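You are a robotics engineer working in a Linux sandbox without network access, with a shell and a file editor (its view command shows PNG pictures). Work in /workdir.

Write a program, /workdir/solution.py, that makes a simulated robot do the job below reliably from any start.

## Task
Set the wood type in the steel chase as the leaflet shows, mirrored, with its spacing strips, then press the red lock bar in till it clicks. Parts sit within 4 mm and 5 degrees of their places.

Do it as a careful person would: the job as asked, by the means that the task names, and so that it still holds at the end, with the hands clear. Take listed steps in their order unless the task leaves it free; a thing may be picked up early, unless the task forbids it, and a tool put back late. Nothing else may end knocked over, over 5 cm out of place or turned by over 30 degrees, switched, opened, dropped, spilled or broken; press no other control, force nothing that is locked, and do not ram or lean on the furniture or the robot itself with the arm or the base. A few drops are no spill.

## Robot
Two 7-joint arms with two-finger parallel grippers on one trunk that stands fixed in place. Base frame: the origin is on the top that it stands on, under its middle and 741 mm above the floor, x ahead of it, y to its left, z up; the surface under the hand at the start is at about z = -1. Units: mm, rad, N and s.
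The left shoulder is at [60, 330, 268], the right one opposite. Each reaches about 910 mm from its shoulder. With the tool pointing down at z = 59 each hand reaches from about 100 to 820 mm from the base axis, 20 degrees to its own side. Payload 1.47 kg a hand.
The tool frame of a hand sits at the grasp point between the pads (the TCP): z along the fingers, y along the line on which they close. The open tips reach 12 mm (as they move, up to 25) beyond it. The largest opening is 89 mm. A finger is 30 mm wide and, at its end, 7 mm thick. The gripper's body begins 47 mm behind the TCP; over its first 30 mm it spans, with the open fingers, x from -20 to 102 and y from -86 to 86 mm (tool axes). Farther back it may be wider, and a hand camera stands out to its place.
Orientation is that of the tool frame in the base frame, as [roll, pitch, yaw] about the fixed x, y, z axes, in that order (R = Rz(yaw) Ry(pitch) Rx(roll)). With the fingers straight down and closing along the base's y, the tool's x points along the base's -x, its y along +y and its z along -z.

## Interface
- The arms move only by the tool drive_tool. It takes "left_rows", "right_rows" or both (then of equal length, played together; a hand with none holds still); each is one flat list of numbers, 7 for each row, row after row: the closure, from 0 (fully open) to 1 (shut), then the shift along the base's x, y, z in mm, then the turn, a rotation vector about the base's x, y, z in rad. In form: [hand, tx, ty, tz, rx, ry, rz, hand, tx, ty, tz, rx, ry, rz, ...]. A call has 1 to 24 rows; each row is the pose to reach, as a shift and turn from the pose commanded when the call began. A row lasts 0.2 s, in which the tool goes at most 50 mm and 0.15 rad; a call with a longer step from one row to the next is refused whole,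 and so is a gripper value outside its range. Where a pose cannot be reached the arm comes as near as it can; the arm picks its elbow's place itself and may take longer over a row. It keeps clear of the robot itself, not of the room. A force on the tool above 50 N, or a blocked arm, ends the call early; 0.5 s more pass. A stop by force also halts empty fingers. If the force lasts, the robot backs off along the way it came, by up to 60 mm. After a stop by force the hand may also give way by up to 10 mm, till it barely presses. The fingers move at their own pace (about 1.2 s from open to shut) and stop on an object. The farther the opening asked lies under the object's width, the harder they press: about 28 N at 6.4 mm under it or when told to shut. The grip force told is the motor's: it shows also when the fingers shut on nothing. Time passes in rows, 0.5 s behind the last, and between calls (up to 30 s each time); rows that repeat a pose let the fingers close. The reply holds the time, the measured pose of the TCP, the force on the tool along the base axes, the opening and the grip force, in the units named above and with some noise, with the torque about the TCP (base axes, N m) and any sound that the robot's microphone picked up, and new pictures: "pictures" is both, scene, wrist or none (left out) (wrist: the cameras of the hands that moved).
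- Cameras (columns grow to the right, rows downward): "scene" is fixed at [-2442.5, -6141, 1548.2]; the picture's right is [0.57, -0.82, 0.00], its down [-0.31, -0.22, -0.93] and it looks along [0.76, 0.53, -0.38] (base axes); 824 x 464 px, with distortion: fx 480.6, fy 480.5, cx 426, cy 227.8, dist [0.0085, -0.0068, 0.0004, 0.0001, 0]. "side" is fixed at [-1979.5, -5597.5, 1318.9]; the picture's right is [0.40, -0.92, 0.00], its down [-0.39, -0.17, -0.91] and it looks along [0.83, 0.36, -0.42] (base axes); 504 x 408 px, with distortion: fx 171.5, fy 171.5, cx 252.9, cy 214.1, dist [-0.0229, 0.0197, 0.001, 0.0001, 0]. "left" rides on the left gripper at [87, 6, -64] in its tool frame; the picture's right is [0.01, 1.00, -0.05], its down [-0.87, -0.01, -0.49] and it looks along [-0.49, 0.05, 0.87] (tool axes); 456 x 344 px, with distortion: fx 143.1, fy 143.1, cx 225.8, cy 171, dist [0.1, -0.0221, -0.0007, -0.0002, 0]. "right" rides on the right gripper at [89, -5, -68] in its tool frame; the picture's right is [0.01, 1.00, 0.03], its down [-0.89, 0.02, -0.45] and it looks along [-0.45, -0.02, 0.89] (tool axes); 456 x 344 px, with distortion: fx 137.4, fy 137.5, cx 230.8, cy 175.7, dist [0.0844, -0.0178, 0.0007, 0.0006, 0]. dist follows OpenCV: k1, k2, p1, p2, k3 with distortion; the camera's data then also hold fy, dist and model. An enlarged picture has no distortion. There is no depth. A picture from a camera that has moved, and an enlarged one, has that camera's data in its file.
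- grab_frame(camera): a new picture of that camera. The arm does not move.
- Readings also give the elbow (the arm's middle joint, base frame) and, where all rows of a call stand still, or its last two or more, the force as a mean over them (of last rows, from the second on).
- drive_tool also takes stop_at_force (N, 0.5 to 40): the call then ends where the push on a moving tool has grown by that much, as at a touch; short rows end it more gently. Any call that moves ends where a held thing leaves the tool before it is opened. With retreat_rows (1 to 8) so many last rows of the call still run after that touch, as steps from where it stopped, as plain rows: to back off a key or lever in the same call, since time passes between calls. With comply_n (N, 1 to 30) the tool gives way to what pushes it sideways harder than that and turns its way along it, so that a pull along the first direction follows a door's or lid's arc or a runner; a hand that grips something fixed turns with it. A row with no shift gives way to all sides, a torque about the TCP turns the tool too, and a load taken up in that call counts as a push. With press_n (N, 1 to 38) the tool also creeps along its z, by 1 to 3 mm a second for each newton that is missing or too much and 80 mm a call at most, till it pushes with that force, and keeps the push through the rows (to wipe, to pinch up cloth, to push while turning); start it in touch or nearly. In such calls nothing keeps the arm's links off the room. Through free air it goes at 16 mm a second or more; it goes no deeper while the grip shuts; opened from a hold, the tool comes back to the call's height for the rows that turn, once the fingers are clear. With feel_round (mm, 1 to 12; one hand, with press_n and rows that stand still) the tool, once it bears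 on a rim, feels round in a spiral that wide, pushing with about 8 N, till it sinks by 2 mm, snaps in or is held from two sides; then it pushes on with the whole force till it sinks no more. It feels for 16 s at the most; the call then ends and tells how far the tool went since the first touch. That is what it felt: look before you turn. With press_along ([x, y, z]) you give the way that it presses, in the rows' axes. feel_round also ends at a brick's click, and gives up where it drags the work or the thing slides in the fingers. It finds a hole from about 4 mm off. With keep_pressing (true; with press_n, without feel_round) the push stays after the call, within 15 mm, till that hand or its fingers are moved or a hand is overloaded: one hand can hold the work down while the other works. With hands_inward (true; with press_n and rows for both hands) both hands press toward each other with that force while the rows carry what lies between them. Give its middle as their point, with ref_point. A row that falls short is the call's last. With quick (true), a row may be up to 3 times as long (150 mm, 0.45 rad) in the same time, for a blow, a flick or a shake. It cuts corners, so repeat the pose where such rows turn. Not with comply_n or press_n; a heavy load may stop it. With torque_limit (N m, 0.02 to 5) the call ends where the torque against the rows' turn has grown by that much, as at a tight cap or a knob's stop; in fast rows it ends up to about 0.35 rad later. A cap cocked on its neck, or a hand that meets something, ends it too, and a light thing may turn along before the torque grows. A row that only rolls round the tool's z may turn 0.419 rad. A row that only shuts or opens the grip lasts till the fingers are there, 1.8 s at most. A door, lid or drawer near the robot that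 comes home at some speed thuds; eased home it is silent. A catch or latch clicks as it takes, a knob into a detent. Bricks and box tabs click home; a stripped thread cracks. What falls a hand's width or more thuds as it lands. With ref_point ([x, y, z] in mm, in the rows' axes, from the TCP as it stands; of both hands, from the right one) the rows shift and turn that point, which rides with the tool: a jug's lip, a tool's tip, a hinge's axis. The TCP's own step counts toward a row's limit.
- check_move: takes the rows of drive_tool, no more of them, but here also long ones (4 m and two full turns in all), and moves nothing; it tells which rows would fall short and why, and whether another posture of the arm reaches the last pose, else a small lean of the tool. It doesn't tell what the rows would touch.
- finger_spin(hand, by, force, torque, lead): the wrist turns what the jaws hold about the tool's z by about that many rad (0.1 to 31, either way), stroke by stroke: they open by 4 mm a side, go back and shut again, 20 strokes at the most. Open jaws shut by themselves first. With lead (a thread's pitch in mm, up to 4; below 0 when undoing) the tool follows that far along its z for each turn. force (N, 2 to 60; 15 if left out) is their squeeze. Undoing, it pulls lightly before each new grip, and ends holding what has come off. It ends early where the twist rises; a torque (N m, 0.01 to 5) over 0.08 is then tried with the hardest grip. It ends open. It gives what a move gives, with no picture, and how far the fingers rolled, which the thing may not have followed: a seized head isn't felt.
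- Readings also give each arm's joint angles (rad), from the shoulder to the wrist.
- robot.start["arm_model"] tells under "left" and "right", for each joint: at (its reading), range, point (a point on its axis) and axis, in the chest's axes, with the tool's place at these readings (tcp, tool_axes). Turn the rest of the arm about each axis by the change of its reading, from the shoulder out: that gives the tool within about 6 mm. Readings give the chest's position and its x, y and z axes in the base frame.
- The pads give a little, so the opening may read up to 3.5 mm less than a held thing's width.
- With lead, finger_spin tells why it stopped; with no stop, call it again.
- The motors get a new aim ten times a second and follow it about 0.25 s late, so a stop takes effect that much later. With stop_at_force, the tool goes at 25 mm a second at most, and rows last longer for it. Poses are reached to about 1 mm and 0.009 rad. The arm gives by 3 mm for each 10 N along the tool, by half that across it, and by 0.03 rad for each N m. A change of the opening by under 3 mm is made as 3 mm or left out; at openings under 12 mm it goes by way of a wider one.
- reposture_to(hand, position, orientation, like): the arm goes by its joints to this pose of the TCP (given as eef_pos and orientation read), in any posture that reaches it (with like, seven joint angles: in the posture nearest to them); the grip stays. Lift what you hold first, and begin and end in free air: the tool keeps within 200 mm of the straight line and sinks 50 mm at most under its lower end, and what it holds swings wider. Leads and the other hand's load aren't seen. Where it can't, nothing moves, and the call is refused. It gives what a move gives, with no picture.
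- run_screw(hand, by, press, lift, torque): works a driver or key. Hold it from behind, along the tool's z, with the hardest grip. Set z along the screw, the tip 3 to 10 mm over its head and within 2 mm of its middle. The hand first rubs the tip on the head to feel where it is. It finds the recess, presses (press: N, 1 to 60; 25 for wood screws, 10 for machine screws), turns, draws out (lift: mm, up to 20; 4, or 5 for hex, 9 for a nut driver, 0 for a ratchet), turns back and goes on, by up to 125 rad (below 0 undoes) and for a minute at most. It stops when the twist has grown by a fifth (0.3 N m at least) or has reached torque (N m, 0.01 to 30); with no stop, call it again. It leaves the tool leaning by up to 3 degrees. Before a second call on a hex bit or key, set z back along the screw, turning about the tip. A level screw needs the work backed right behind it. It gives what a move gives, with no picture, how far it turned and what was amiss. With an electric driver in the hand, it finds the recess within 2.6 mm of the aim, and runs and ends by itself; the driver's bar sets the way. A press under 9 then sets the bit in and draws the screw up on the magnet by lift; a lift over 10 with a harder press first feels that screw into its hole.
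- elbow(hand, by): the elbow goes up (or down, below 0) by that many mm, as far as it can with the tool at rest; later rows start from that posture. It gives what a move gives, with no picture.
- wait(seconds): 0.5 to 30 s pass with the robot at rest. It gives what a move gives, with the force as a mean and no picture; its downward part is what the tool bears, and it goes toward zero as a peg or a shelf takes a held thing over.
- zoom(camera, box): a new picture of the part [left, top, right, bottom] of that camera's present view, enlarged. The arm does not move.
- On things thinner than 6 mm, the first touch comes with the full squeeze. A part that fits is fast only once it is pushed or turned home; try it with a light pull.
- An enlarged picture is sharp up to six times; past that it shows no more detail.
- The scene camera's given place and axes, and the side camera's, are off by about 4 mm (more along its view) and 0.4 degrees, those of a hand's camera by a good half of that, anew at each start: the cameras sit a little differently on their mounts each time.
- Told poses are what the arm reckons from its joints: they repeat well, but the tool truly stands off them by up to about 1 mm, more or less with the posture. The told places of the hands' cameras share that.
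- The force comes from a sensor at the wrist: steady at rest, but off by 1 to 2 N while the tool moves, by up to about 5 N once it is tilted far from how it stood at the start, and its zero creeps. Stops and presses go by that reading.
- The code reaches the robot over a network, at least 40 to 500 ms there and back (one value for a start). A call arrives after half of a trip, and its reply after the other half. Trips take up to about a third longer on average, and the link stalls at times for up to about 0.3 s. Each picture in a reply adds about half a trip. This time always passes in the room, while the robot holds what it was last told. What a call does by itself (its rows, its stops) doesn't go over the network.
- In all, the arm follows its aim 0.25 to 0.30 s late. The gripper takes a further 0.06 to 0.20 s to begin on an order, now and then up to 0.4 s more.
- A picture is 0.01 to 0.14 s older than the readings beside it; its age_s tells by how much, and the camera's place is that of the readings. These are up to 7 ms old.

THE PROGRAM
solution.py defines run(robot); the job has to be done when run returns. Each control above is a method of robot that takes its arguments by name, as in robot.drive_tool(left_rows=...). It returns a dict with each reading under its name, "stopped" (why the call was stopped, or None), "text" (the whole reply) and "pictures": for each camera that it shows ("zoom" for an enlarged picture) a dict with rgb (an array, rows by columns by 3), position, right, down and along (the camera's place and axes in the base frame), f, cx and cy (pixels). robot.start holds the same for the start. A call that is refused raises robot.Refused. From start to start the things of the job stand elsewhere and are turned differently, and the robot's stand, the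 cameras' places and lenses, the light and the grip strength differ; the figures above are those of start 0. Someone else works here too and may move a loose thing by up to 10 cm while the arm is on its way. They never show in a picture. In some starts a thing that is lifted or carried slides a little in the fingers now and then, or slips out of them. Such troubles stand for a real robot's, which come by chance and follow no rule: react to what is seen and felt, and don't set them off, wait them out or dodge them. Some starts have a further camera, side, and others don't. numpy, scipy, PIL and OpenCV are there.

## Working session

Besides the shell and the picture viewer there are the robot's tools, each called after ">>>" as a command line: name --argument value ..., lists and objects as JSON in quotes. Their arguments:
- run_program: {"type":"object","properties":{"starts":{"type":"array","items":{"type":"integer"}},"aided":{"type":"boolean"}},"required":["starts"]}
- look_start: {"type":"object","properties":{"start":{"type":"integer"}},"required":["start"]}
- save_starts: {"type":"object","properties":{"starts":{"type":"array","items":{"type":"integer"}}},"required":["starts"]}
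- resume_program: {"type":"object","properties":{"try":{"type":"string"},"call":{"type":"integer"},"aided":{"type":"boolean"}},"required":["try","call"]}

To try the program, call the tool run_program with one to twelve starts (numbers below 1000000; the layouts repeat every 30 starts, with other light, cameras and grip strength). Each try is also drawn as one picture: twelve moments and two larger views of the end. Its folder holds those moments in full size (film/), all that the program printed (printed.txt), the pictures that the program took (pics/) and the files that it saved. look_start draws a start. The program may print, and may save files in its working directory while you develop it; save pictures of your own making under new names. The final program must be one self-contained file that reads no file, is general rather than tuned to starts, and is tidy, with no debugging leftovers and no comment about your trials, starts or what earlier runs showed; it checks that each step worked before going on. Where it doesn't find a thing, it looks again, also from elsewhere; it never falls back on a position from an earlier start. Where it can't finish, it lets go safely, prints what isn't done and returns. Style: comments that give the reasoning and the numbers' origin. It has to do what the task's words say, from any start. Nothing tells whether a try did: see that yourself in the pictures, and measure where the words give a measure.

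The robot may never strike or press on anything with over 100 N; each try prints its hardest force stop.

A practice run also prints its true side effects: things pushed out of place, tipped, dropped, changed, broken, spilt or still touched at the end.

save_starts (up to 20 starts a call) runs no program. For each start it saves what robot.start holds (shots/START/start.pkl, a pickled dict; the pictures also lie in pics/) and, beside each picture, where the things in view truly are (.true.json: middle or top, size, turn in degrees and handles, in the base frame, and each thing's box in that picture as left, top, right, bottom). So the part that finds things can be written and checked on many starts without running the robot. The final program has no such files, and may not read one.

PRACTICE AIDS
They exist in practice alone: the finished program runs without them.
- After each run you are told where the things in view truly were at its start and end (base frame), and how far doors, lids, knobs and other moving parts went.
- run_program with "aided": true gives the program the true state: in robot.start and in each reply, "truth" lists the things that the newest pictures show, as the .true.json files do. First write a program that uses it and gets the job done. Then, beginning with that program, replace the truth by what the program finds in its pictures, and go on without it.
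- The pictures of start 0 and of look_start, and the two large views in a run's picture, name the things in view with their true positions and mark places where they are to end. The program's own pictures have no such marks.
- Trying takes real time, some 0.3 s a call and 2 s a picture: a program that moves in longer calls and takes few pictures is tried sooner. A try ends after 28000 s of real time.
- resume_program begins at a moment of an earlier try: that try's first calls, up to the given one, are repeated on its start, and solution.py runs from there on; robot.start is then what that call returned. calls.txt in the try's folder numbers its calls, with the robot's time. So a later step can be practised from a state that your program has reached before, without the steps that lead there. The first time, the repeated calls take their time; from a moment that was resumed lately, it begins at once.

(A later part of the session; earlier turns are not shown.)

View /workdir/view/a.png

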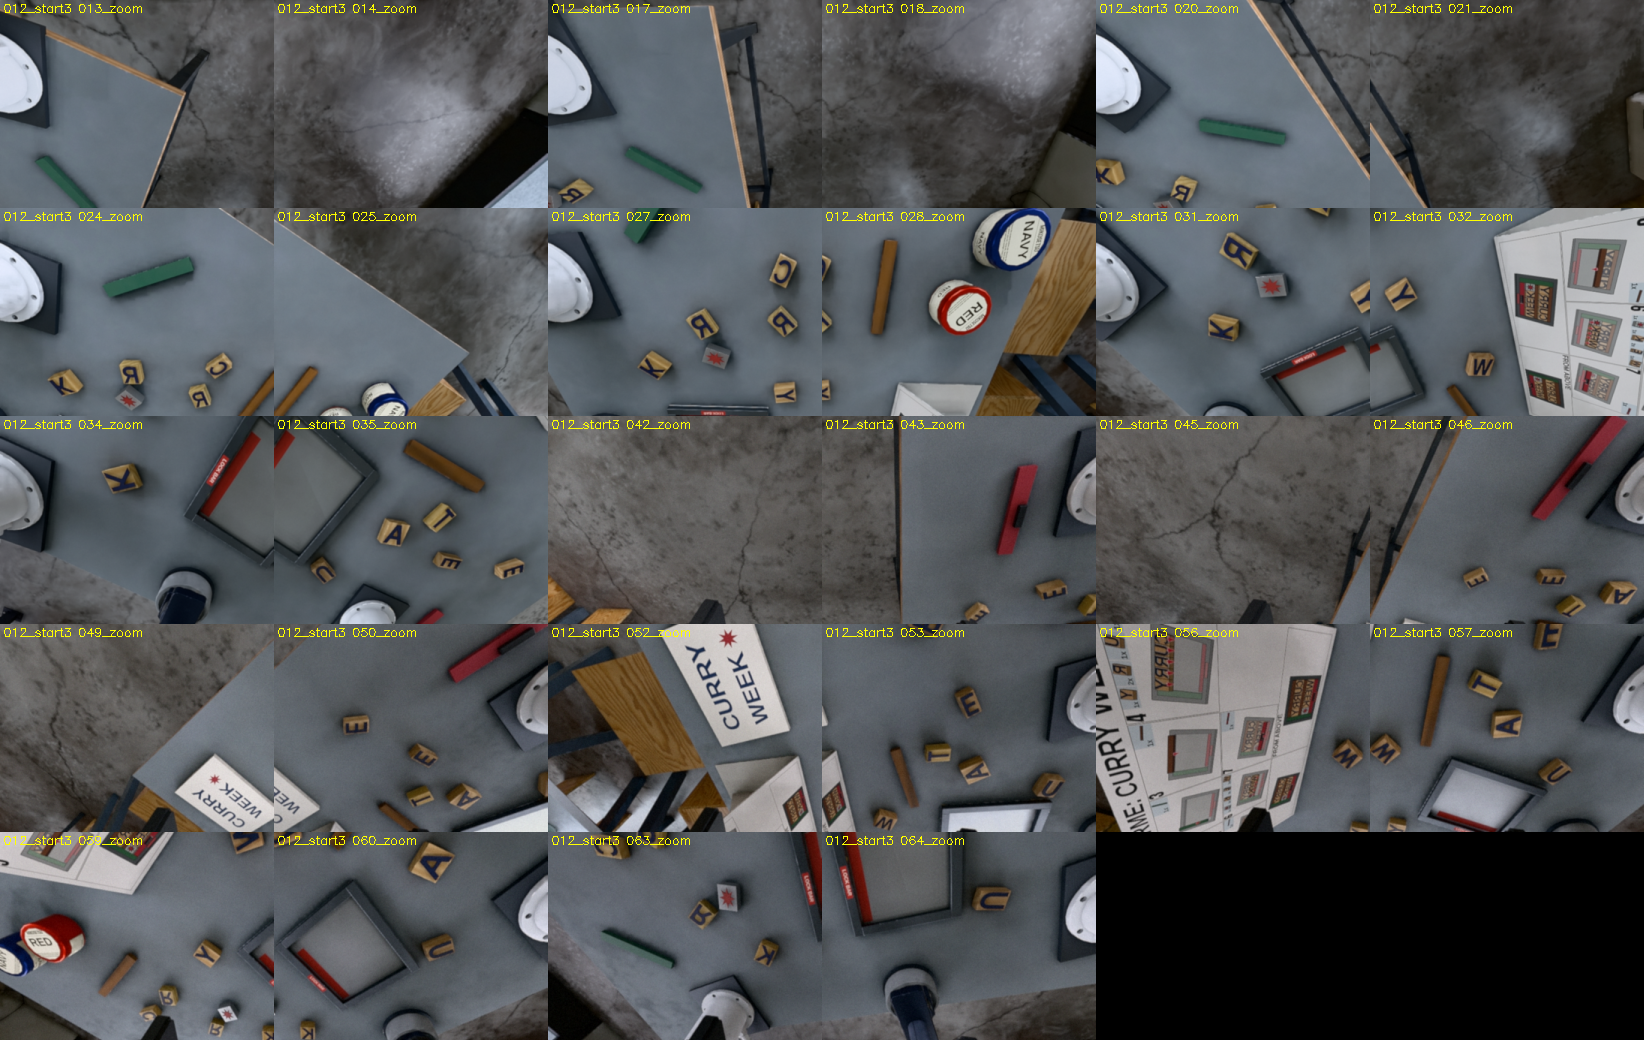

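```bash
cd /workdir && ls src dev runs && cat src/10_geometry.py src/20_things.py
```

```text
dev:
base.py
build.sh
collect.py
collect2.py
data.py
e1.py
k0.py
kin.py
lib0.py
m1.py
m2.py
maps.pkl
mont.py
plot.py
spy.py
stitch.py
t10.py
t11.py
t12.py
t3.py
t4.py
t5.py
t6.py
t7.py
t8.py
t9.py
trace.py
trace2.py

runs:
002_start1
004_start0
005_start0
006_start3
007_start19
008_start18
008_start9
009_start1
009_start12
009_start15
009_start20
009_start22
009_start7
010_start6
011_start2
012_start3

src:
10_geometry.py
20_things.py
30_vision.py
40_arm.py
50_bench.py
60_job.py
import itertools
from functools import partial

import cv2
import numpy as np
from scipy.spatial.transform import Rotation


class Trouble(Exception):
    """A step did not work; the caller looks again and tries anew."""


class GiveUp(Exception):
    """The job cannot be finished."""


# --------------------------------------------------------------------------------------
# Poses are 4 x 4 matrices; lengths are in mm, angles in rad.
# --------------------------------------------------------------------------------------

def pose(x=0.0, y=0.0, z=0.0, rx=0.0, ry=0.0, rz=0.0):
    """The pose with this origin and this rotation vector."""
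    matrix = np.eye(4)
    matrix[:3, :3] = cv2.Rodrigues(np.array([rx, ry, rz], float))[0]
    matrix[:3, 3] = x, y, z
    return matrix


def apply(matrix, points):
    return np.asarray(points, float) @ matrix[:3, :3].T + matrix[:3, 3]


def rotvec(matrix):
    return Rotation.from_matrix(matrix[..., :3, :3]).as_rotvec()


def yaw_of(matrix):
    return np.arctan2(matrix[1, 0], matrix[0, 0])


def lean_of(matrix):
    """The angle between a pose's z axis and the vertical, up or down."""
    return np.arccos(min(1.0, abs(matrix[2, 2])))


def apart(a, b):
    """The level distance between two poses."""
    return np.hypot(*(a[:2, 3] - b[:2, 3]))


def wrap(angle):
    return (angle + np.pi) % (2 * np.pi) - np.pi


inv = np.linalg.inv
norm = np.linalg.norm
DOWN = pose(rx=np.pi)  # the tool with its fingers down and its camera toward +x


def raised(matrix, height):
    return pose(z=height) @ matrix


def box(frame, low, high, rounding=0.0):
    """A solid between two corners given in frame, as (pose of its middle, half sizes,
    radius of its upright edges)."""
    low, high = np.array(low, float), np.array(high, float)
    return frame @ pose(*(low + high) / 2), np.abs(high - low) / 2, rounding


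def drum(frame, radius, height):
    return box(frame, (-radius, -radius, -10), (radius, radius, height), radius)


def box_distance(points, solid):
    """The distance of points from a box; below zero inside it."""
    frame, half, rounding = solid
    x, y, z = np.moveaxis(np.abs(apply(inv(frame), points)) - half + [rounding, rounding, 0], -1, 0)

    def corner(a, b):
        return np.hypot(np.maximum(a, 0), np.maximum(b, 0)) + np.minimum(np.maximum(a, b), 0)

    return corner(corner(x, y) - rounding, z)


def hidden(eye, points, solids):
    """Which points have one of the boxes between them and the eye."""
    result = np.zeros(len(points), bool)
    for frame, half, _ in solids:
        start = apply(inv(frame), eye)
        ray = apply(inv(frame), points) - start + 1e-9
        a, b = (-half - start) / ray, (half - start) / ray
        enter, leave = np.minimum(a, b).max(1), np.maximum(a, b).min(1)
        result |= (enter < leave) & (leave > 0) & (enter < 1 - 1.0 / norm(ray, axis=1))
    return result



# --------------------------------------------------------------------------------------
# The things. Sizes and outlines were measured in enlarged pictures. A thing's frame has
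# its origin in the middle of its foot, with x to the right and y up as the leaflet's
# view "from above" shows it.
# --------------------------------------------------------------------------------------

# Weights of red, green and blue that are high inside an outline. The coloured ones add
# up to zero, so that shadows on the grey table make no edges. GREY is lighter or darker.
WOOD, NAVY, GREEN, RED = (1, 0, -1), (-1, 0, 1), (-1, 1, 0), (1, -1, 0)
NOT_RED, WHITE, GREY = GREEN, (0.3, 0.4, 0.3), (1 / 3,) * 3

# The corners of the mirrored letter faces, as x y pairs; a hole follows after a bar.
FACES = {
    "A": (40, "-4.3 18.5 -17.3 -18.5 -10.1 -18.5 -6.8 -9 6.7 -9 10 -18.5 17.2 -18.5 4.2 18.5"
              "| 0 12 5 -3.3 -5 -3.3"),
    "C": (28, "0 18.4 -5.5 17.1 -9.2 13.3 -11 8.6 -7 6.7 -4.5 10.9 -.5 12.6 3.6 10.8 6.2 4.5 6.2 -4.5 3.6 -10.8 "
              "-.5 -12.6 -4.5 -10.9 -7 -6.1 -11 -8.3 -9.2 -13.3 -5.5 -17.1 0 -18.4 5.2 -16.8 9.2 -11.8 "
              "11.2 -4 11.2 4 9.2 11.8 5.2 16.8"),
    "E": (24, "-8.8 18.5 -8.8 12.4 4.5 12.4 4.5 3 -7.8 3 -7.8 -2.8 4.5 -2.8 4.5 -12.4 -9.4 -12.4 -9.4 -18.5 "
              "9.4 -18.5 9.4 18.5"),
    "K": (34, "-13.2 18.5 -.4 2.8 -14.3 -18.5 -6.9 -18.5 4.2 -1.6 8.1 -5.8 8.1 -18.5 14.4 -18.5 14.4 18.5 "
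              "8.1 18.5 8.1 2 -6 18.5"),
    "R": (32, "-2.5 18.5 -7.3 17 -10.8 13 -11.9 8 -10.6 1.5 -5.9 -3.2 -13.4 -18.5 -6.8 -18.5 .2 -4.4 7.4 -4.4 "
              "7.4 -18.5 13.4 -18.5 13.4 18.5 | 7.4 12.5 7.4 1.4 -1.8 1.4 -4.8 3.4 -5.9 7 -4.8 10.7 -1.6 12.5"),
    "T": (26, "-10.5 18.5 -10.5 12.4 -2.5 12.4 -2.5 -18.5 2.5 -18.5 2.5 12.4 10.5 12.4 10.5 18.5"),
    "U": (30, "-12.5 18.5 -12.5 -6 -11 -12 -7.2 -16.4 -2.5 -18.4 2.5 -18.4 7.2 -16.4 11 -12 12.5 -6 12.5 18.5 "
              "6.5 18.5 6.4 -6 4.6 -10.6 1.7 -12.4 -1.7 -12.4 -4.6 -10.6 -6.4 -6 -6.5 18.5"),
    "W": (44, "-19.3 18.5 -11.9 -18.5 -5.1 -18.5 0 8.5 5.1 -18.5 11.9 -18.5 19.3 18.5 13.4 18.5 8.4 -9.5 "
              "3.1 18.5 -3.1 18.5 -8.4 -9.5 -13.4 18.5"),
    "Y": (36, "-15.2 18.5 -3.5 -3.4 -3.5 -18.5 3.5 -18.5 3.5 -3.4 15.2 18.5 8.3 18.5 0 3 -8.3 18.5"),
}


def rectangle(x0, y0, x1, y1):
    return np.array([(x0, y0), (x1, y0), (x1, y1), (x0, y1)], float)


def ring(count, radius):
    angles = np.arange(count) * 2 * np.pi / count
    return np.c_[np.cos(angles), np.sin(angles)] * radius


class Outline:
    """Points round the raised or painted shapes of a thing. A shape is (corners with its
    inside on their left, height of its foot, height of its top, tint, feature number).
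    The level sides of the first shape are the key by which the thing is searched for."""

    def __init__(self, *shapes):
        rows = []
        for index, (corners, foot, top, tint, group) in enumerate(shapes):
            corners = np.pad(np.array(corners, float), ((0, 0), (0, 3 - len(corners[0]))))
            for a, b, number in zip(corners, np.roll(corners, -1, 0), np.broadcast_to(group, len(corners))):
                length = norm(b - a)
                count = max(1, round(min(length / 2, 8 + length / 8)))
                dx, dy, dz = (b - a) / length
                for share in (np.arange(count) + 1) / (count + 1):
                    x, y, z = a + (b - a) * share
                    rows.append([x, y, z + foot, x, y, z + top, dx, dy, dz, dy, -dx, 0, *tint,
                                 tint == GREY, index == 0 and z == 0, number])
        rows = np.array(rows)
        self.foot, self.top, self.along, self.outward, self.tint = np.split(rows[:, :15], 5, 1)
        self.either_way, self.key, self.group = rows[:, 15] > 0, rows[:, 16] > 0, rows[:, 17].astype(int)


class Kind:
    """A sort of thing. It looks the same after a turn by period, and the shapes of its key
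    are about twice grain wide."""

    def __init__(self, name, size, period, grain, *shapes):
        self.name, self.size, self.period, self.grain = name, np.array(size, float), period, grain
        self.outline = Outline(*shapes)
        self.key_middle = pose(*self.outline.top[self.outline.key, :2].mean(0))


def body(width, depth, height, tint):
    return rectangle(-width / 2, -depth / 2, width / 2, depth / 2), 0, height, tint, (1, 2, 3, 4)


def make_kinds():
    # Type is 42 deep, with a body 21 high and a face that stands 2 higher.
    for name, (width, face) in FACES.items():
        shapes = [(np.array(text.split(), float).reshape(-1, 2), 21, 23, NAVY, 0) for text in face.split("|")]
        yield Kind(name, (width, 42, 23), 2 * np.pi, 2, *shapes, body(width, 42, 21, WOOD))
    star = ring(16, np.tile([[1], [0.46]], (8, 1))) * [13.5, 17.5]
    yield Kind("star", (32, 42, 23), np.pi, 2, (star, 21, 23, RED, 0), body(32, 42, 21, GREY))
    yield Kind("green strip", (149, 20, 12), np.pi, 7, body(149, 20, 12, GREEN))
    yield Kind("brown strip", (158, 20, 12), np.pi, 7, body(158, 20, 12, WOOD))
    yield Kind("lock bar", (158, 24, 21), 2 * np.pi, 7, body(158, 24, 12, RED),
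               (rectangle(-20, -9, 20, 1), 12, 21, NOT_RED, 0))
    # The dark steel has faint edges; the red band on the bed and the red label are sharp.
    yield Kind("chase", (212, 182, 16), 2 * np.pi, 5, (rectangle(-66, -72, 86, -54), 4.2, 4.2, RED, (1, 2, 3, 4)),
               (rectangle(-15.2, -88.2, 35.2, -77.8), 16.2, 16.2, RED, 0))
    # What stands about: an A3 sheet that leans back, tins with a white disc, a pad of paper.
    sheet = [(-210, -96, 0), (210, -96, 0), (210, 56, 265), (-210, 56, 265)]
    yield Kind("leaflet", (420, 193, 265), 2 * np.pi, 7, (sheet, 0, 0, WHITE, 0))
    yield Kind("tin", (82, 82, 60), 0.1, 4, (ring(24, 32.3), 60, 60, WHITE, 0))
    yield Kind("proof pad", (210, 148, 12), np.pi, 7, body(210, 148, 12, WHITE))


KINDS = {kind.name: kind for kind in make_kinds()}
TYPE = [*FACES, "star"]
BYSTANDERS = ["leaflet", "tin", "tin", "proof pad", "A", "T"]
BED, RIM = 4.0, 16.0  # the heights of the chase's bed and walls; it is 180 x 150 inside


class Thing:
    """Something on the table. where is None for as long as it has to be looked for."""

    def __init__(self, name):
        self.name, self.kind = name, KINDS[name]
        self.where = None

    def corners(self, margin=0.0):
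        half = self.kind.size / 2
        return np.array(list(itertools.product((-1, 1), repeat=3))) * (half + [margin, margin, 0]) + [0, 0, half[2]]

    def solids(self):
        x, y, z = self.kind.size / [2, 2, 1]
        if self.name == "chase":
            return [box(self.where, (-x, -y, 0), (x, y, BED)),
                    *(box(self.where, (s * 90, -y, 0), (s * x, y, RIM)) for s in (-1, 1)),
                    *(box(self.where, (-x, s * 75, 0), (x, s * y, RIM)) for s in (-1, 1))]
        if self.name == "leaflet":  # the foot, and the sheet with the struts behind it
            return [box(self.where, (-x, -y, 0), (x, y, 4)),
                    box(self.where @ pose(y=-y, rx=-0.52), (-x, 0, 0), (x, 70, 306))]
        if self.name == "lock bar":
            return [box(self.where, (-x, -y, 0), (x, y, 12)), box(self.where, (-20, -9, 0), (20, 1, z))]
        return [box(self.where, (-x, -y, 0), (x, y, z), x if self.name == "tin" else 0)]

    def balls(self):
        """The lower edges of a part as balls (x, y, z, radius), for keeping it clear."""
        x, y, _ = self.kind.size / 2 - 4
        return np.array([(along, s * y, 4, 4) for along in np.linspace(-x, x, int(x / 9) + 2) for s in (-1, 1)])


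class Slot:
    """A place in the chase, with all parts pushed to its left and top walls. That leaves
    2 mm of play at the end of each row and behind the lock bar."""

    def __init__(self, name, x, y, turn=0.0, ends_row=False):
        self.name, self.seat, self.ends_row = name, pose(x, y, BED, rz=turn), ends_row
        self.part = None  # the part that is meant for it
        self.offset = None  # its pose, seen from the seat, once it is set
        self.tried = []  # the arms and tool poses with which it was to be taken


def leaflet_steps():
    """The slots in the leaflet's order: CURRY and WEEK with a star, read from the right."""
    yield Slot("green strip", -80, 0, np.pi / 2)
    for top, row in ((75, "Y R R U C"), (13, "star K E E W")):
        yield Slot("brown strip", 10, top - 10)
        left = -70
        for name in row.split():
            width = KINDS[name].size[0]
            yield Slot(name, left + width / 2, top - 41, ends_row=name == row[-1])
            left += width
    yield Slot("lock bar", 10, -61)
```

```bash
cd /workdir && cat src/30_vision.py src/40_arm.py
```

```text
# --------------------------------------------------------------------------------------
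# Pictures, and fitting a thing's outlines to them
# --------------------------------------------------------------------------------------

def camera_pose(data):
    matrix = pose(*data["position"])
    axes = np.array([data["right"], data["down"], data["along"]]).T
    matrix[:3, :3] = Rotation.from_matrix(axes).as_matrix()
    return matrix


class Picture:
    """Enlarged tiles taken from one place, joined and white-balanced."""

    def __init__(self, tiles, arm):
        self.arm = arm
        self.told = camera_pose(tiles[-1])
        self.hand = hand_boxes(self.told @ inv(arm.mount), arm.gap)
        self.f = max(tile["f"] for tile in tiles)
        centres = [np.array([tile["cx"], tile["cy"]]) * self.f / tile["f"] for tile in tiles]
        self.centre = np.max(centres, 0)
        size = np.max([np.array(tile["rgb"].shape[1::-1]) * self.f / tile["f"] - centre
                       for tile, centre in zip(tiles, centres)], 0) + self.centre
        size = tuple(np.round(size).astype(int).tolist())
        self.rgb = np.full((size[1], size[0], 3), np.nan, np.float32)
        for tile, centre in zip(tiles, centres):
            warp = np.c_[np.eye(2) * self.f / tile["f"], self.centre - centre]
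            rgb = cv2.warpAffine(tile["rgb"].astype(np.float32), warp, size, borderValue=(np.nan,) * 3)
            new, old = np.isfinite(rgb[..., 0]), np.isfinite(self.rgb[..., 0])
            if (new & old).sum() > 100:  # each tile has an exposure of its own
                rgb *= (self.rgb[new & old].mean(0) + 1) / (rgb[new & old].mean(0) + 1)
            self.rgb[new] = rgb[new]
        # Table, chase, paper and robot are all grey, and they fill most of any picture.
        pixels = self.rgb[::4, ::4].reshape(-1, 3) + 1
        grey = pixels[(pixels.max(1) < 1.45 * pixels.min(1)) & (pixels.min(1) > 30) & (pixels.max(1) < 250)]
        if len(grey) > 100:
            self.rgb /= np.median(grey / grey.mean(1, keepdims=True), 0)
        light = self.rgb.mean(2)
        self.light = cv2.blur(np.nan_to_num(light), (61, 61)) / (cv2.blur(np.float32(light >= 0), (61, 61)) + 1e-6)

    @property
    def camera(self):
        return self.told @ self.arm.mount_error

    def project(self, points):
        """Pixels of points, and the pixels that a millimetre takes there."""
        seen = apply(inv(self.camera), points)
        scale = self.f / np.maximum(seen[..., 2], 1.0)
        return seen[..., :2] * scale[..., None] + self.centre, scale

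    def sample(self, pixels, image=None):
        """Colours at a grid of pixels; not a number outside the picture."""
        pixels = np.clip(pixels, -9, 9000).astype(np.float32)
        return cv2.remap(self.rgb if image is None else image, pixels, None, cv2.INTER_LINEAR, borderValue=(np.nan,) * 3)

    def colours(self, points):
        return self.sample(self.project(points)[0])

    def tinted(self, points, tint):
        """How much more of a tint there is at a grid of points than in the grey around."""
        pixels = self.project(points)[0]
        light = self.sample(pixels, self.light)
        return np.clip((self.sample(pixels) @ tint - light * tint.sum()) / (light + 15), -0.5, 0.5)


class Edges:
    """Where a picture shows the outlines of a thing that lies near a guessed pose."""

    def __init__(self, picture, outline, where, reach, blockers=()):
        self.picture = picture
        eye = picture.camera[:3, 3]
        # The outline of something raised runs along its foot where its wall faces the
        # camera, and along its top elsewhere.
        facing = ((apply(inv(where), eye) - outline.foot) * outline.outward).sum(1) > 0
        points = np.where(facing[:, None], outline.foot, outline.top)
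        pixels, scale = picture.project(apply(where, points))
        along = picture.project(apply(where, points + 0.3 * outline.along))[0] - pixels
        along /= norm(along, axis=1, keepdims=True) + 1e-9
        across = along[:, ::-1] * [1, -1]
        outward = picture.project(apply(where, points + 0.3 * outline.outward))[0] - pixels
        across *= np.sign((outward * across).sum(1, keepdims=True))

        spacing = np.maximum(reach * scale, 2.5) / 8
        line = pixels[:, None] + (np.arange(-12, 13) * spacing[:, None])[..., None] * across[:, None]
        width = (np.maximum(0.5 * scale, 0.7)[:, None] * along)[:, None]
        rgb = np.mean([picture.sample(line + k * width) for k in (-1, -0.5, 0, 0.5, 1)], 0)
        seen = np.isfinite(rgb).all((1, 2)) & ~hidden(eye, apply(where, points), [*blockers, *picture.hand])
        rgb = np.nan_to_num(rgb)
        profile = (rgb * outline.tint[:, None]).sum(2) / (rgb.mean((1, 2))[:, None] + 15)
        fall = cv2.filter2D(profile, -1, np.array([[0.5, 0.5, 0, -0.5, -0.5]]))[:, 2:-2]
        fall = np.where(outline.either_way[:, None], np.abs(fall), fall)
        steps, rows = np.arange(-10, 11), np.arange(len(points))[:, None]
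        peak = 2 + np.argmax((fall * (1 - (steps / 12) ** 2))[:, 2:-2], 1)[:, None]
        weight = np.maximum(fall - 0.5 * fall[rows, peak], 0)
        hill = np.cumsum(weight == 0, 1)
        weight *= hill == hill[rows, peak]
        offset = weight @ steps / (weight.sum(1) + 1e-9) * spacing
        # Samples closer than the blur see only a part of an edge's contrast.
        strong = fall[rows, peak][:, 0] > 0.07 * np.minimum(spacing, 1)

        found = seen & strong
        self.count = seen.sum()
        self.groups, self.group_counts = outline.group[found], np.bincount(outline.group[seen], minlength=8)
        self.points, self.scale, self.across = points[found], scale[found], across[found]
        self.marks = (pixels + offset[:, None] * across)[found]

    def misses(self, where):
        """How far, in mm, the outline at this pose runs from the edges that were found."""
        pixels = self.picture.project(apply(where, self.points))[0]
        return ((pixels - self.marks) * self.across).sum(1) / self.scale

    def hits(self, where):
        return np.abs(self.misses(where)) < np.maximum(0.6, 0.9 / self.scale)


def adjust(pictures, outline, poses_for, spread, reaches, blockers=()):
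    """Fit unknowns, each expected within its spread of zero, so that the outline at the
    poses poses_for(unknowns) lies on the edges of the pictures. The search for edges
    narrows through reaches (mm); stray edges are weighted down."""
    spread = np.array(spread, float)
    x = np.zeros(len(spread))
    for reach in reaches:
        edges = [Edges(picture, outline, where, reach, blockers)
                 for picture, where in zip(pictures, poses_for(x * spread))]

        def misses(y):
            return np.concatenate([e.misses(where) for e, where in zip(edges, poses_for(y * spread))])

        base = misses(x)
        slopes = np.array([(misses(x + 0.01 * unit) - base) / 0.01 for unit in np.eye(len(x))]).T
        step = np.zeros(len(x))
        for width in (1, 0.5, 0.3, 0.2):
            weight = 4 / (1 + ((base + slopes @ step) / (width * reach)) ** 2)
            normal = slopes.T * weight
            step = np.linalg.solve(normal @ slopes + np.eye(len(x)), -normal @ base - x)
        x += step
    return x * spread, edges


FLAT = (5, 5, 0, 0, 0, 0.1)  # spreads of shift and turn for a thing that lies on a known level


class Fit:
    """The pose of a thing from pictures. score is the share of its visible outline that
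    lies on an edge, weakest the same for the worst of its features, and seen the share
    of its outline that is in view."""

    def __init__(self, pictures, outline, guess, spread=FLAT, reaches=(5, 3, 1.5), blockers=()):
        self.change, edges = adjust(pictures, outline, lambda x: [guess @ pose(*x)] * len(pictures),
                                    spread, reaches, blockers)
        self.where = guess @ pose(*self.change)
        hits = sum(np.bincount(e.groups[e.hits(self.where)], minlength=8) for e in edges)
        counts = sum(e.group_counts for e in edges)
        self.hits, self.counts = hits, counts
        self.score = hits.sum() / max(counts.sum(), 20)
        self.weakest = (hits / np.maximum(counts, 1))[counts >= 5].min(initial=self.score)
        self.seen = counts.sum() / len(pictures) / len(outline.top)
        # Wrong letters and wood grain reach a score of about 0.6, or miss a feature.
        self.worth = self.seen * max(self.score - 0.6, 0) / 0.4 * min(1, 0.2 + 2 * self.weakest)



def likely_places(pictures, kind, level, count):
    """Up to count poses at which the pictures, laid out as a map, are most like the key of
    a thing that lies on this level: tinted just inside its outline, and not just outside."""
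    outline, cell = kind.outline, 1.2 + kind.grain / 2.5
    key, tint = outline.key, np.float32(outline.tint[0])
    eye = np.mean([picture.camera[:3, 3] for picture in pictures], 0)
    frame = pose(*eye[:2], level + (outline.foot[0, 2] + outline.top[0, 2]) / 2, rz=yaw_of(pictures[0].camera))
    extent = 1.5 * eye[2] + max(apart(picture.camera, frame) for picture in pictures)
    steps = np.arange(-extent, extent, cell)
    grid = apply(frame, np.stack(np.meshgrid(steps, steps, 0), -1)[:, :, 0])
    maps = np.array([picture.tinted(grid, tint) for picture in pictures])
    # What stands above or below the level shifts from view to view, and fades in the sum.
    plan = np.nansum(maps, 0) / np.sqrt(np.maximum(np.isfinite(maps).sum(0), 1))
    plan = cv2.GaussianBlur(np.float32(plan), (0, 0), kind.grain / cell / 2)
    x, y, width, height = cv2.boundingRect(cv2.dilate(np.uint8(np.abs(plan) > 0.2), np.ones((7, 7))))
    if not width:
        return []
    plan, grid = plan[y:y + height, x:x + width], grid[y:y + height, x:x + width]

    middle = kind.key_middle[:3, 3]
    radius = norm((outline.top[key] - middle)[:, :2], axis=1).max()
    size = int((radius + kind.grain) / cell) + 1
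    turns = np.linspace(0, kind.period, int(kind.period * radius / (2.5 + kind.grain)) + 1, endpoint=False)
    answers = []
    for turn in turns:
        stencil = np.zeros((2 * size + 1,) * 2, np.float32)
        for sign in (1, -1):
            points = apply(pose(rz=turn), (outline.top - middle - sign * kind.grain * outline.outward)[key])
            columns, rows = np.round(points[:, :2] / cell).astype(int).T + size
            np.add.at(stencil, (rows, columns), sign / key.sum())
        answers.append(cv2.filter2D(plan, -1, stencil, borderType=cv2.BORDER_CONSTANT))
    answers = np.array(answers)
    best = answers.max(0)
    peaks = sorted(zip(*np.nonzero((best > 0.08) & (best == cv2.dilate(best, np.ones((11, 11)))))),
                   key=lambda peak: -best[peak])
    return [pose(*grid[row, column, :2], level, rz=turns[answers[:, row, column].argmax()] + yaw_of(frame))
            @ pose(*-middle) for row, column in peaks[:count]]


def sightings(pictures, kind, level):
    """Where things of a kind are seen, as (evidence, pose). Views that agree add up;
    a look-alike that isn't on the table seems to be elsewhere in each."""
    fits, reaches = [], (2 * kind.grain, kind.grain, 2, 1.5)
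    too_large = kind.size[0] > 300  # for one view
    for group in [pictures] if too_large else [[picture] for picture in pictures]:
        for guess, picture in itertools.product(likely_places(group, kind, level, 10 if too_large else 4), group):
            # A key may not tell which way round its thing is.
            fits.append(max((Fit([picture], kind.outline, guess @ pose(rz=turn), (5, 5, 2, 0, 0, 0.1), reaches)
                             for turn in np.arange(0, kind.period, np.pi)), key=lambda fit: fit.worth))
    return [(fit.worth + sum(other.worth for other in fits if apart(fit.where, other.where) < 18), fit.where)
            for fit in fits if fit.worth > 0]

# --------------------------------------------------------------------------------------
# The arms
# --------------------------------------------------------------------------------------

# From robot.start["arm_model"] with all readings turned back to zero: the joints turn
# about z, y, z, y, z, y, z, and these are the steps from each joint to the next.
LINKS = np.array([[0, 0, 0], [0, 0, 0], [52.5, 0, 293], [-77.5, 0, 342.5], [0, 0, 0],
                  [-76, 0, 97], [0, 0, 149.8]])
JOINT_MARGIN = np.array([0.3, 0.3, 0.3, 0.04, 0.3, 0.3, 0.13])  # at a limit the elbow drops
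FULL_GAP = 89.0
PAD_HALF = 15.0


def tip_reach(gap):
    """How far the fingertips stand beyond the TCP: they swing on 55 mm links, from
    12 mm when open to 25 mm."""
    return np.sqrt(55.0 ** 2 - (gap / 2 - 9.0) ** 2) - 30.0


def hand_boxes(tool, gap):
    """Pads, finger backs, knuckles and body (measured with the other hand's camera)."""
    tip, y = tip_reach(gap), gap / 2
    solids = [box(tool, (-27, -52, -160), (27, 52, -42))]
    for s in (-1, 1):
        solids += [box(tool, (-16, s * (y - 0.5), tip - 42), (16, s * (y + 7), tip + 1)),
                   box(tool, (-10, s * y, tip - 42), (10, s * (y + 13), tip - 6)),
                   box(tool, (-15, s * (y - 8), -50), (15, s * (y + 25), tip - 38)),
                   box(tool, (-9, s * y, -70), (9, s * (y + 48), tip - 50))]
    return solids


def hand_balls(gap):
    """The hand as balls (x, y, z, radius) in the tool frame, for keeping it clear."""
    tip, y = tip_reach(gap), gap / 2
    balls = [(91, 0, -87, 24), (55, 0, -115, 15), (-42, 0, -96, 22), (-42, 0, -117, 22),
             (0, 0, -165, 40), (0, 0, -210, 40), (0, 0, -255, 42)]
    for s in (-1, 1):
        balls += [(0, s * 25, -72, 32), (0, s * 14, -120, 38), (0, s * (y + 34), tip - 74, 15),
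                  (0, s * (y + 20), tip - 58, 12), (0, s * (y + 7), tip - 44, 12)]
        balls += [(x, s * (y + 3), tip - z, 3.2) for x in (-12, -4, 4, 12) for z in (3.2, 18, 34)]
        balls += [(x, s * (y + 9), tip - z, 3.2) for x in (-6, 6) for z in (10, 22)]
    return np.array(balls, float)


class Arm:
    """One arm: its readings, kinematics, camera and plain moves."""

    def __init__(self, robot, name):
        self.robot, self.name = robot, name
        start = robot.start
        model = start["arm_model"][name]
        self.shoulder = np.add(model["point"][0], start["chest position"])
        self.side = np.sign(self.shoulder[1])
        self.sense = np.ones(7)  # one arm counts its z joints the other way round
        self.sense[::2] = np.sign(model["axis"][0][2])
        self.low = np.array(model["range"])[:, 0] + JOINT_MARGIN
        self.high = np.array(model["range"])[:, 1] - JOINT_MARGIN
        self.read(start)
        self.aim = self.tool  # the commanded pose, from which drive_tool's rows count
        self.closure = 0.0
        self.lens = start["pictures"][name]
        self.mount = inv(self.tool) @ camera_pose(self.lens)
        self.mount_error = np.eye(4)
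        self.table = 0.0  # the table's height as this arm reckons it
        self.held = None  # the part in the fingers
        self.hold = None  # its pose in the tool frame

    def read(self, reply):
        self.tool = pose(*reply[self.name + "_eef_pos"])
        self.tool[:3, :3] = Rotation.from_euler("xyz", reply[self.name + "_orientation"]).as_matrix()
        self.joints = np.array(reply[self.name + "_joint angles"]) * self.sense
        self.gap = reply[self.name + "_finger_gap"]
        self.squeeze = reply[self.name + "_finger_force"]
        self.force = np.array(reply[self.name + "_ft_force"])
        return reply

    # Kinematics, for many postures at once.

    def chain(self, joints):
        """The tool poses, and the origins and axes of the seven links."""
        turn, origin = np.eye(3), np.tile(self.shoulder, (len(joints), 1))
        origins, turns = [], []
        for i, link in enumerate(LINKS):
            turn = turn @ Rotation.from_rotvec(joints[:, [i]] * np.eye(3)[2 - i % 2]).as_matrix()
            origins.append(origin)
            turns.append(turn)
            origin = origin + turn @ link
        tools = np.tile(np.eye(4), (len(joints), 1, 1))
        tools[:, :3, :3], tools[:, :3, 3] = turn * [-1, -1, 1], origin
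        return tools, origins, turns

    def solve(self, tools):
        """Elbow-up postures for tool poses, and which of the poses they reach."""
        tools = np.array(tools).reshape(-1, 4, 4)
        wrist = tools[:, :3, 3] - tools[:, :3, 2] * LINKS[5:, 2].sum() - self.shoulder
        joints = np.tile([0, 0.1, 0, 2.2, 0, 0.85, 0], (len(tools), 1))
        joints[:, 0] = np.arctan2(wrist[:, 1], wrist[:, 0])
        joints[:, 6] = wrap(joints[:, 0] - np.arctan2(tools[:, 1, 0], tools[:, 0, 0]))
        free = np.array([1, 1, 0, 1, 1, 1, 1])  # the third joint at zero keeps the elbow up
        for _ in range(16):
            now, origins, turns = self.chain(joints)
            miss = np.hstack([(tools - now)[:, :3, 3] / 300, rotvec(tools @ inv(now))])
            if np.abs(miss).max() < 1e-4:
                break
            axes = [turns[i][:, :, 2 - i % 2] for i in range(7)]
            jacobian = free * np.stack([np.hstack([np.cross(a, now[:, :3, 3] - o) / 300, a])
                                        for a, o in zip(axes, origins)], 2)
            across = jacobian.transpose(0, 2, 1)
            step = (across @ np.linalg.solve(jacobian @ across + 1e-5 * np.eye(6), miss[..., None]))[..., 0]
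            joints += step / np.maximum(1, np.abs(step).max(1, keepdims=True) / 0.4)
        joints[:, 6] = wrap(joints[:, 6])
        # The elbow is straight at 0.4 rad and the wrist at 0: stay clear of both.
        good = (np.abs(miss).max(1) < 1e-3) & (joints[:, 3] > 0.7) & (joints[:, 5] > 0.2)
        return joints, good & (joints > self.low).all(1) & (joints < self.high).all(1)

    def balls(self, joints, in_hand):
        """The arm in these postures, with balls that ride on the tool, as centres and radii.
        The first five are the shoulder and upper arm, the next five the forearm."""
        tools, origins, turns = self.chain(joints)
        links = [(0, 0, 0, 0, 55), (0, 0, -80, 0, 52), (1, 0, -80, 70, 48), (1, 0, -40, 140, 55),
                 (2, 10, 0, 210, 55), (3, 0, 0, 0, 85), (3, -50, 0, 90, 80), (3, -77, 0, 180, 50),
                 (3, -77, 0, 260, 60), (4, 0, 0, 0, 65)]
        centres = np.stack([origins[i] + turns[i] @ at for i, *at, _ in links], 1)
        riders = in_hand[:, :3] @ tools[:, :3, :3].transpose(0, 2, 1) + tools[:, None, :3, 3]
        return np.hstack([centres, riders]), np.r_[[link[-1] for link in links], in_hand[:, 3]]

    def polar(self, tool):
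        """A pose as (bearing, radius, height, spin, lean about two axes) round the shoulder.
        Straight lines in these numbers go round the arm's own foot and never take the
        last joint through its stop."""
        x, y = tool[:2, 3] - self.shoulder[:2]
        bearing = np.arctan2(y, x)
        local = pose(rz=-bearing) @ tool
        axis = np.cross([0, 0, -1], local[:3, 2])
        lean = axis / (norm(axis) + 1e-12) * lean_of(local)
        spin = yaw_of(pose(0, 0, 0, *-lean) @ local)
        last_joint = self.solve(tool)[0][0, 6]
        spin = wrap(spin + last_joint) - last_joint
        return np.array([bearing, np.hypot(x, y), tool[2, 3], spin, lean[0], lean[1]])

    def from_polar(self, bearing, radius, height, spin=0.0, lean_x=0.0, lean_y=0.0):
        return (pose(*self.shoulder[:2], rz=bearing) @ pose(radius, 0, height, lean_x, lean_y)
                @ pose(rz=spin) @ DOWN)

    def stations(self, corners):
        """Poses along straight lines between polar poses, so close together that a move by
        the joints from one to the next keeps near those lines."""
        tools = []
        for a, b in zip(corners, corners[1:]):
            change = np.abs(b - a) / [1.1, 170, 200, 7, 0.5, 0.5]
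            count = int(np.ceil(change.max() - 0.02))
            tools += [self.from_polar(*(a + (b - a) * (i + 1) / count)) for i in range(count)]
        return [*tools[:-1], self.from_polar(*corners[-1])]

    # Moves.

    def drive(self, *goals, step=25.0, **options):
        """Go through poses in straight lines, step mm to a row. Returns the last reply;
        after a stop the remaining rows are left out."""
        tools, last = [], self.aim
        for goal in goals:
            shift, turn = goal[:3, 3] - last[:3, 3], rotvec(goal @ inv(last))
            count = int(max(norm(shift) / step, norm(turn) / min(0.14, step / 80))) + 1
            for share in np.arange(1, count + 1) / count:
                tools.append(pose(0, 0, 0, *turn * share) @ last)
                tools[-1][:3, 3] = last[:3, 3] + shift * share
            last = goal
        while tools:
            rows = []
            for tool in tools[:24]:
                turn = rotvec(tool @ inv(self.aim))
                if norm(turn) > 2.9:  # a rotation vector flips over at half a turn
                    break
                rows.append([self.closure, *(tool[:3, 3] - self.aim[:3, 3]), *turn])
            reply = self.read(self.robot.drive_tool(
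                **{self.name + "_rows": np.ravel(rows).tolist()}, **options))
            self.aim, tools = tools[len(rows) - 1], tools[len(rows):]
            miss = inv(self.aim) @ self.tool
            if reply["stopped"] or "press_n" in options:
                self.aim = self.tool
                break
            if norm(miss[:3, 3]) > 8 or norm(rotvec(miss)) > 0.05:
                self.aim = self.tool
                raise Trouble(f"the {self.name} arm fell short of a pose")
        return reply

    def reposture(self, tool):
        """Go by the joints to a pose, in the elbow-up posture; long rows let the elbow drift."""
        joints = self.solve(tool)[0][0]
        reply = self.read(self.robot.reposture_to(
            hand=self.name, position=tool[:3, 3].tolist(), like=(joints * self.sense).tolist(),
            orientation=Rotation.from_matrix(tool[:3, :3]).as_euler("xyz").tolist()))
        self.aim = self.tool if reply["stopped"] else tool
        if reply["stopped"]:
            raise Trouble(f"the {self.name} arm was stopped: {reply['stopped']}")

    def set_gap(self, gap):
        closure = float(np.clip(1 - gap / FULL_GAP, 0, 1))
        if abs(closure - self.closure) > 0.01:
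            self.closure = closure
            self.drive(self.aim, self.aim)

    def zoom(self, low, high):
        """An enlarged picture of the view between two corners, given as x / z and y / z in
        the camera's axes."""
        lens = self.lens
        height, width = lens["rgb"].shape[:2]
        corners = np.clip([low, high], -1.7, 1.7)
        square = np.minimum((corners ** 2).sum(1, keepdims=True), 3)
        corners = corners * (1 + lens["dist"][0] * square + lens["dist"][1] * square ** 2)
        corners = corners * lens["f"] + [lens["cx"], lens["cy"]]
        size = np.array([width, height])
        half = np.clip((corners[1] - corners[0]) / 2, size / 12, size / 2)  # sharp up to six times
        middle = np.clip(corners.mean(0), half, size - half)
        reply = self.robot.zoom(camera=self.name, box=np.r_[middle - half, middle + half].tolist())
        return reply["pictures"]["zoom"]

    def look_at(self, points):
        """An enlarged picture that holds these points."""
        seen = apply(inv(self.tool @ self.mount), points)
        seen = seen[:, :2] / np.maximum(seen[:, 2:], 10)
        return Picture([self.zoom(seen.min(0), seen.max(0))], self)
```

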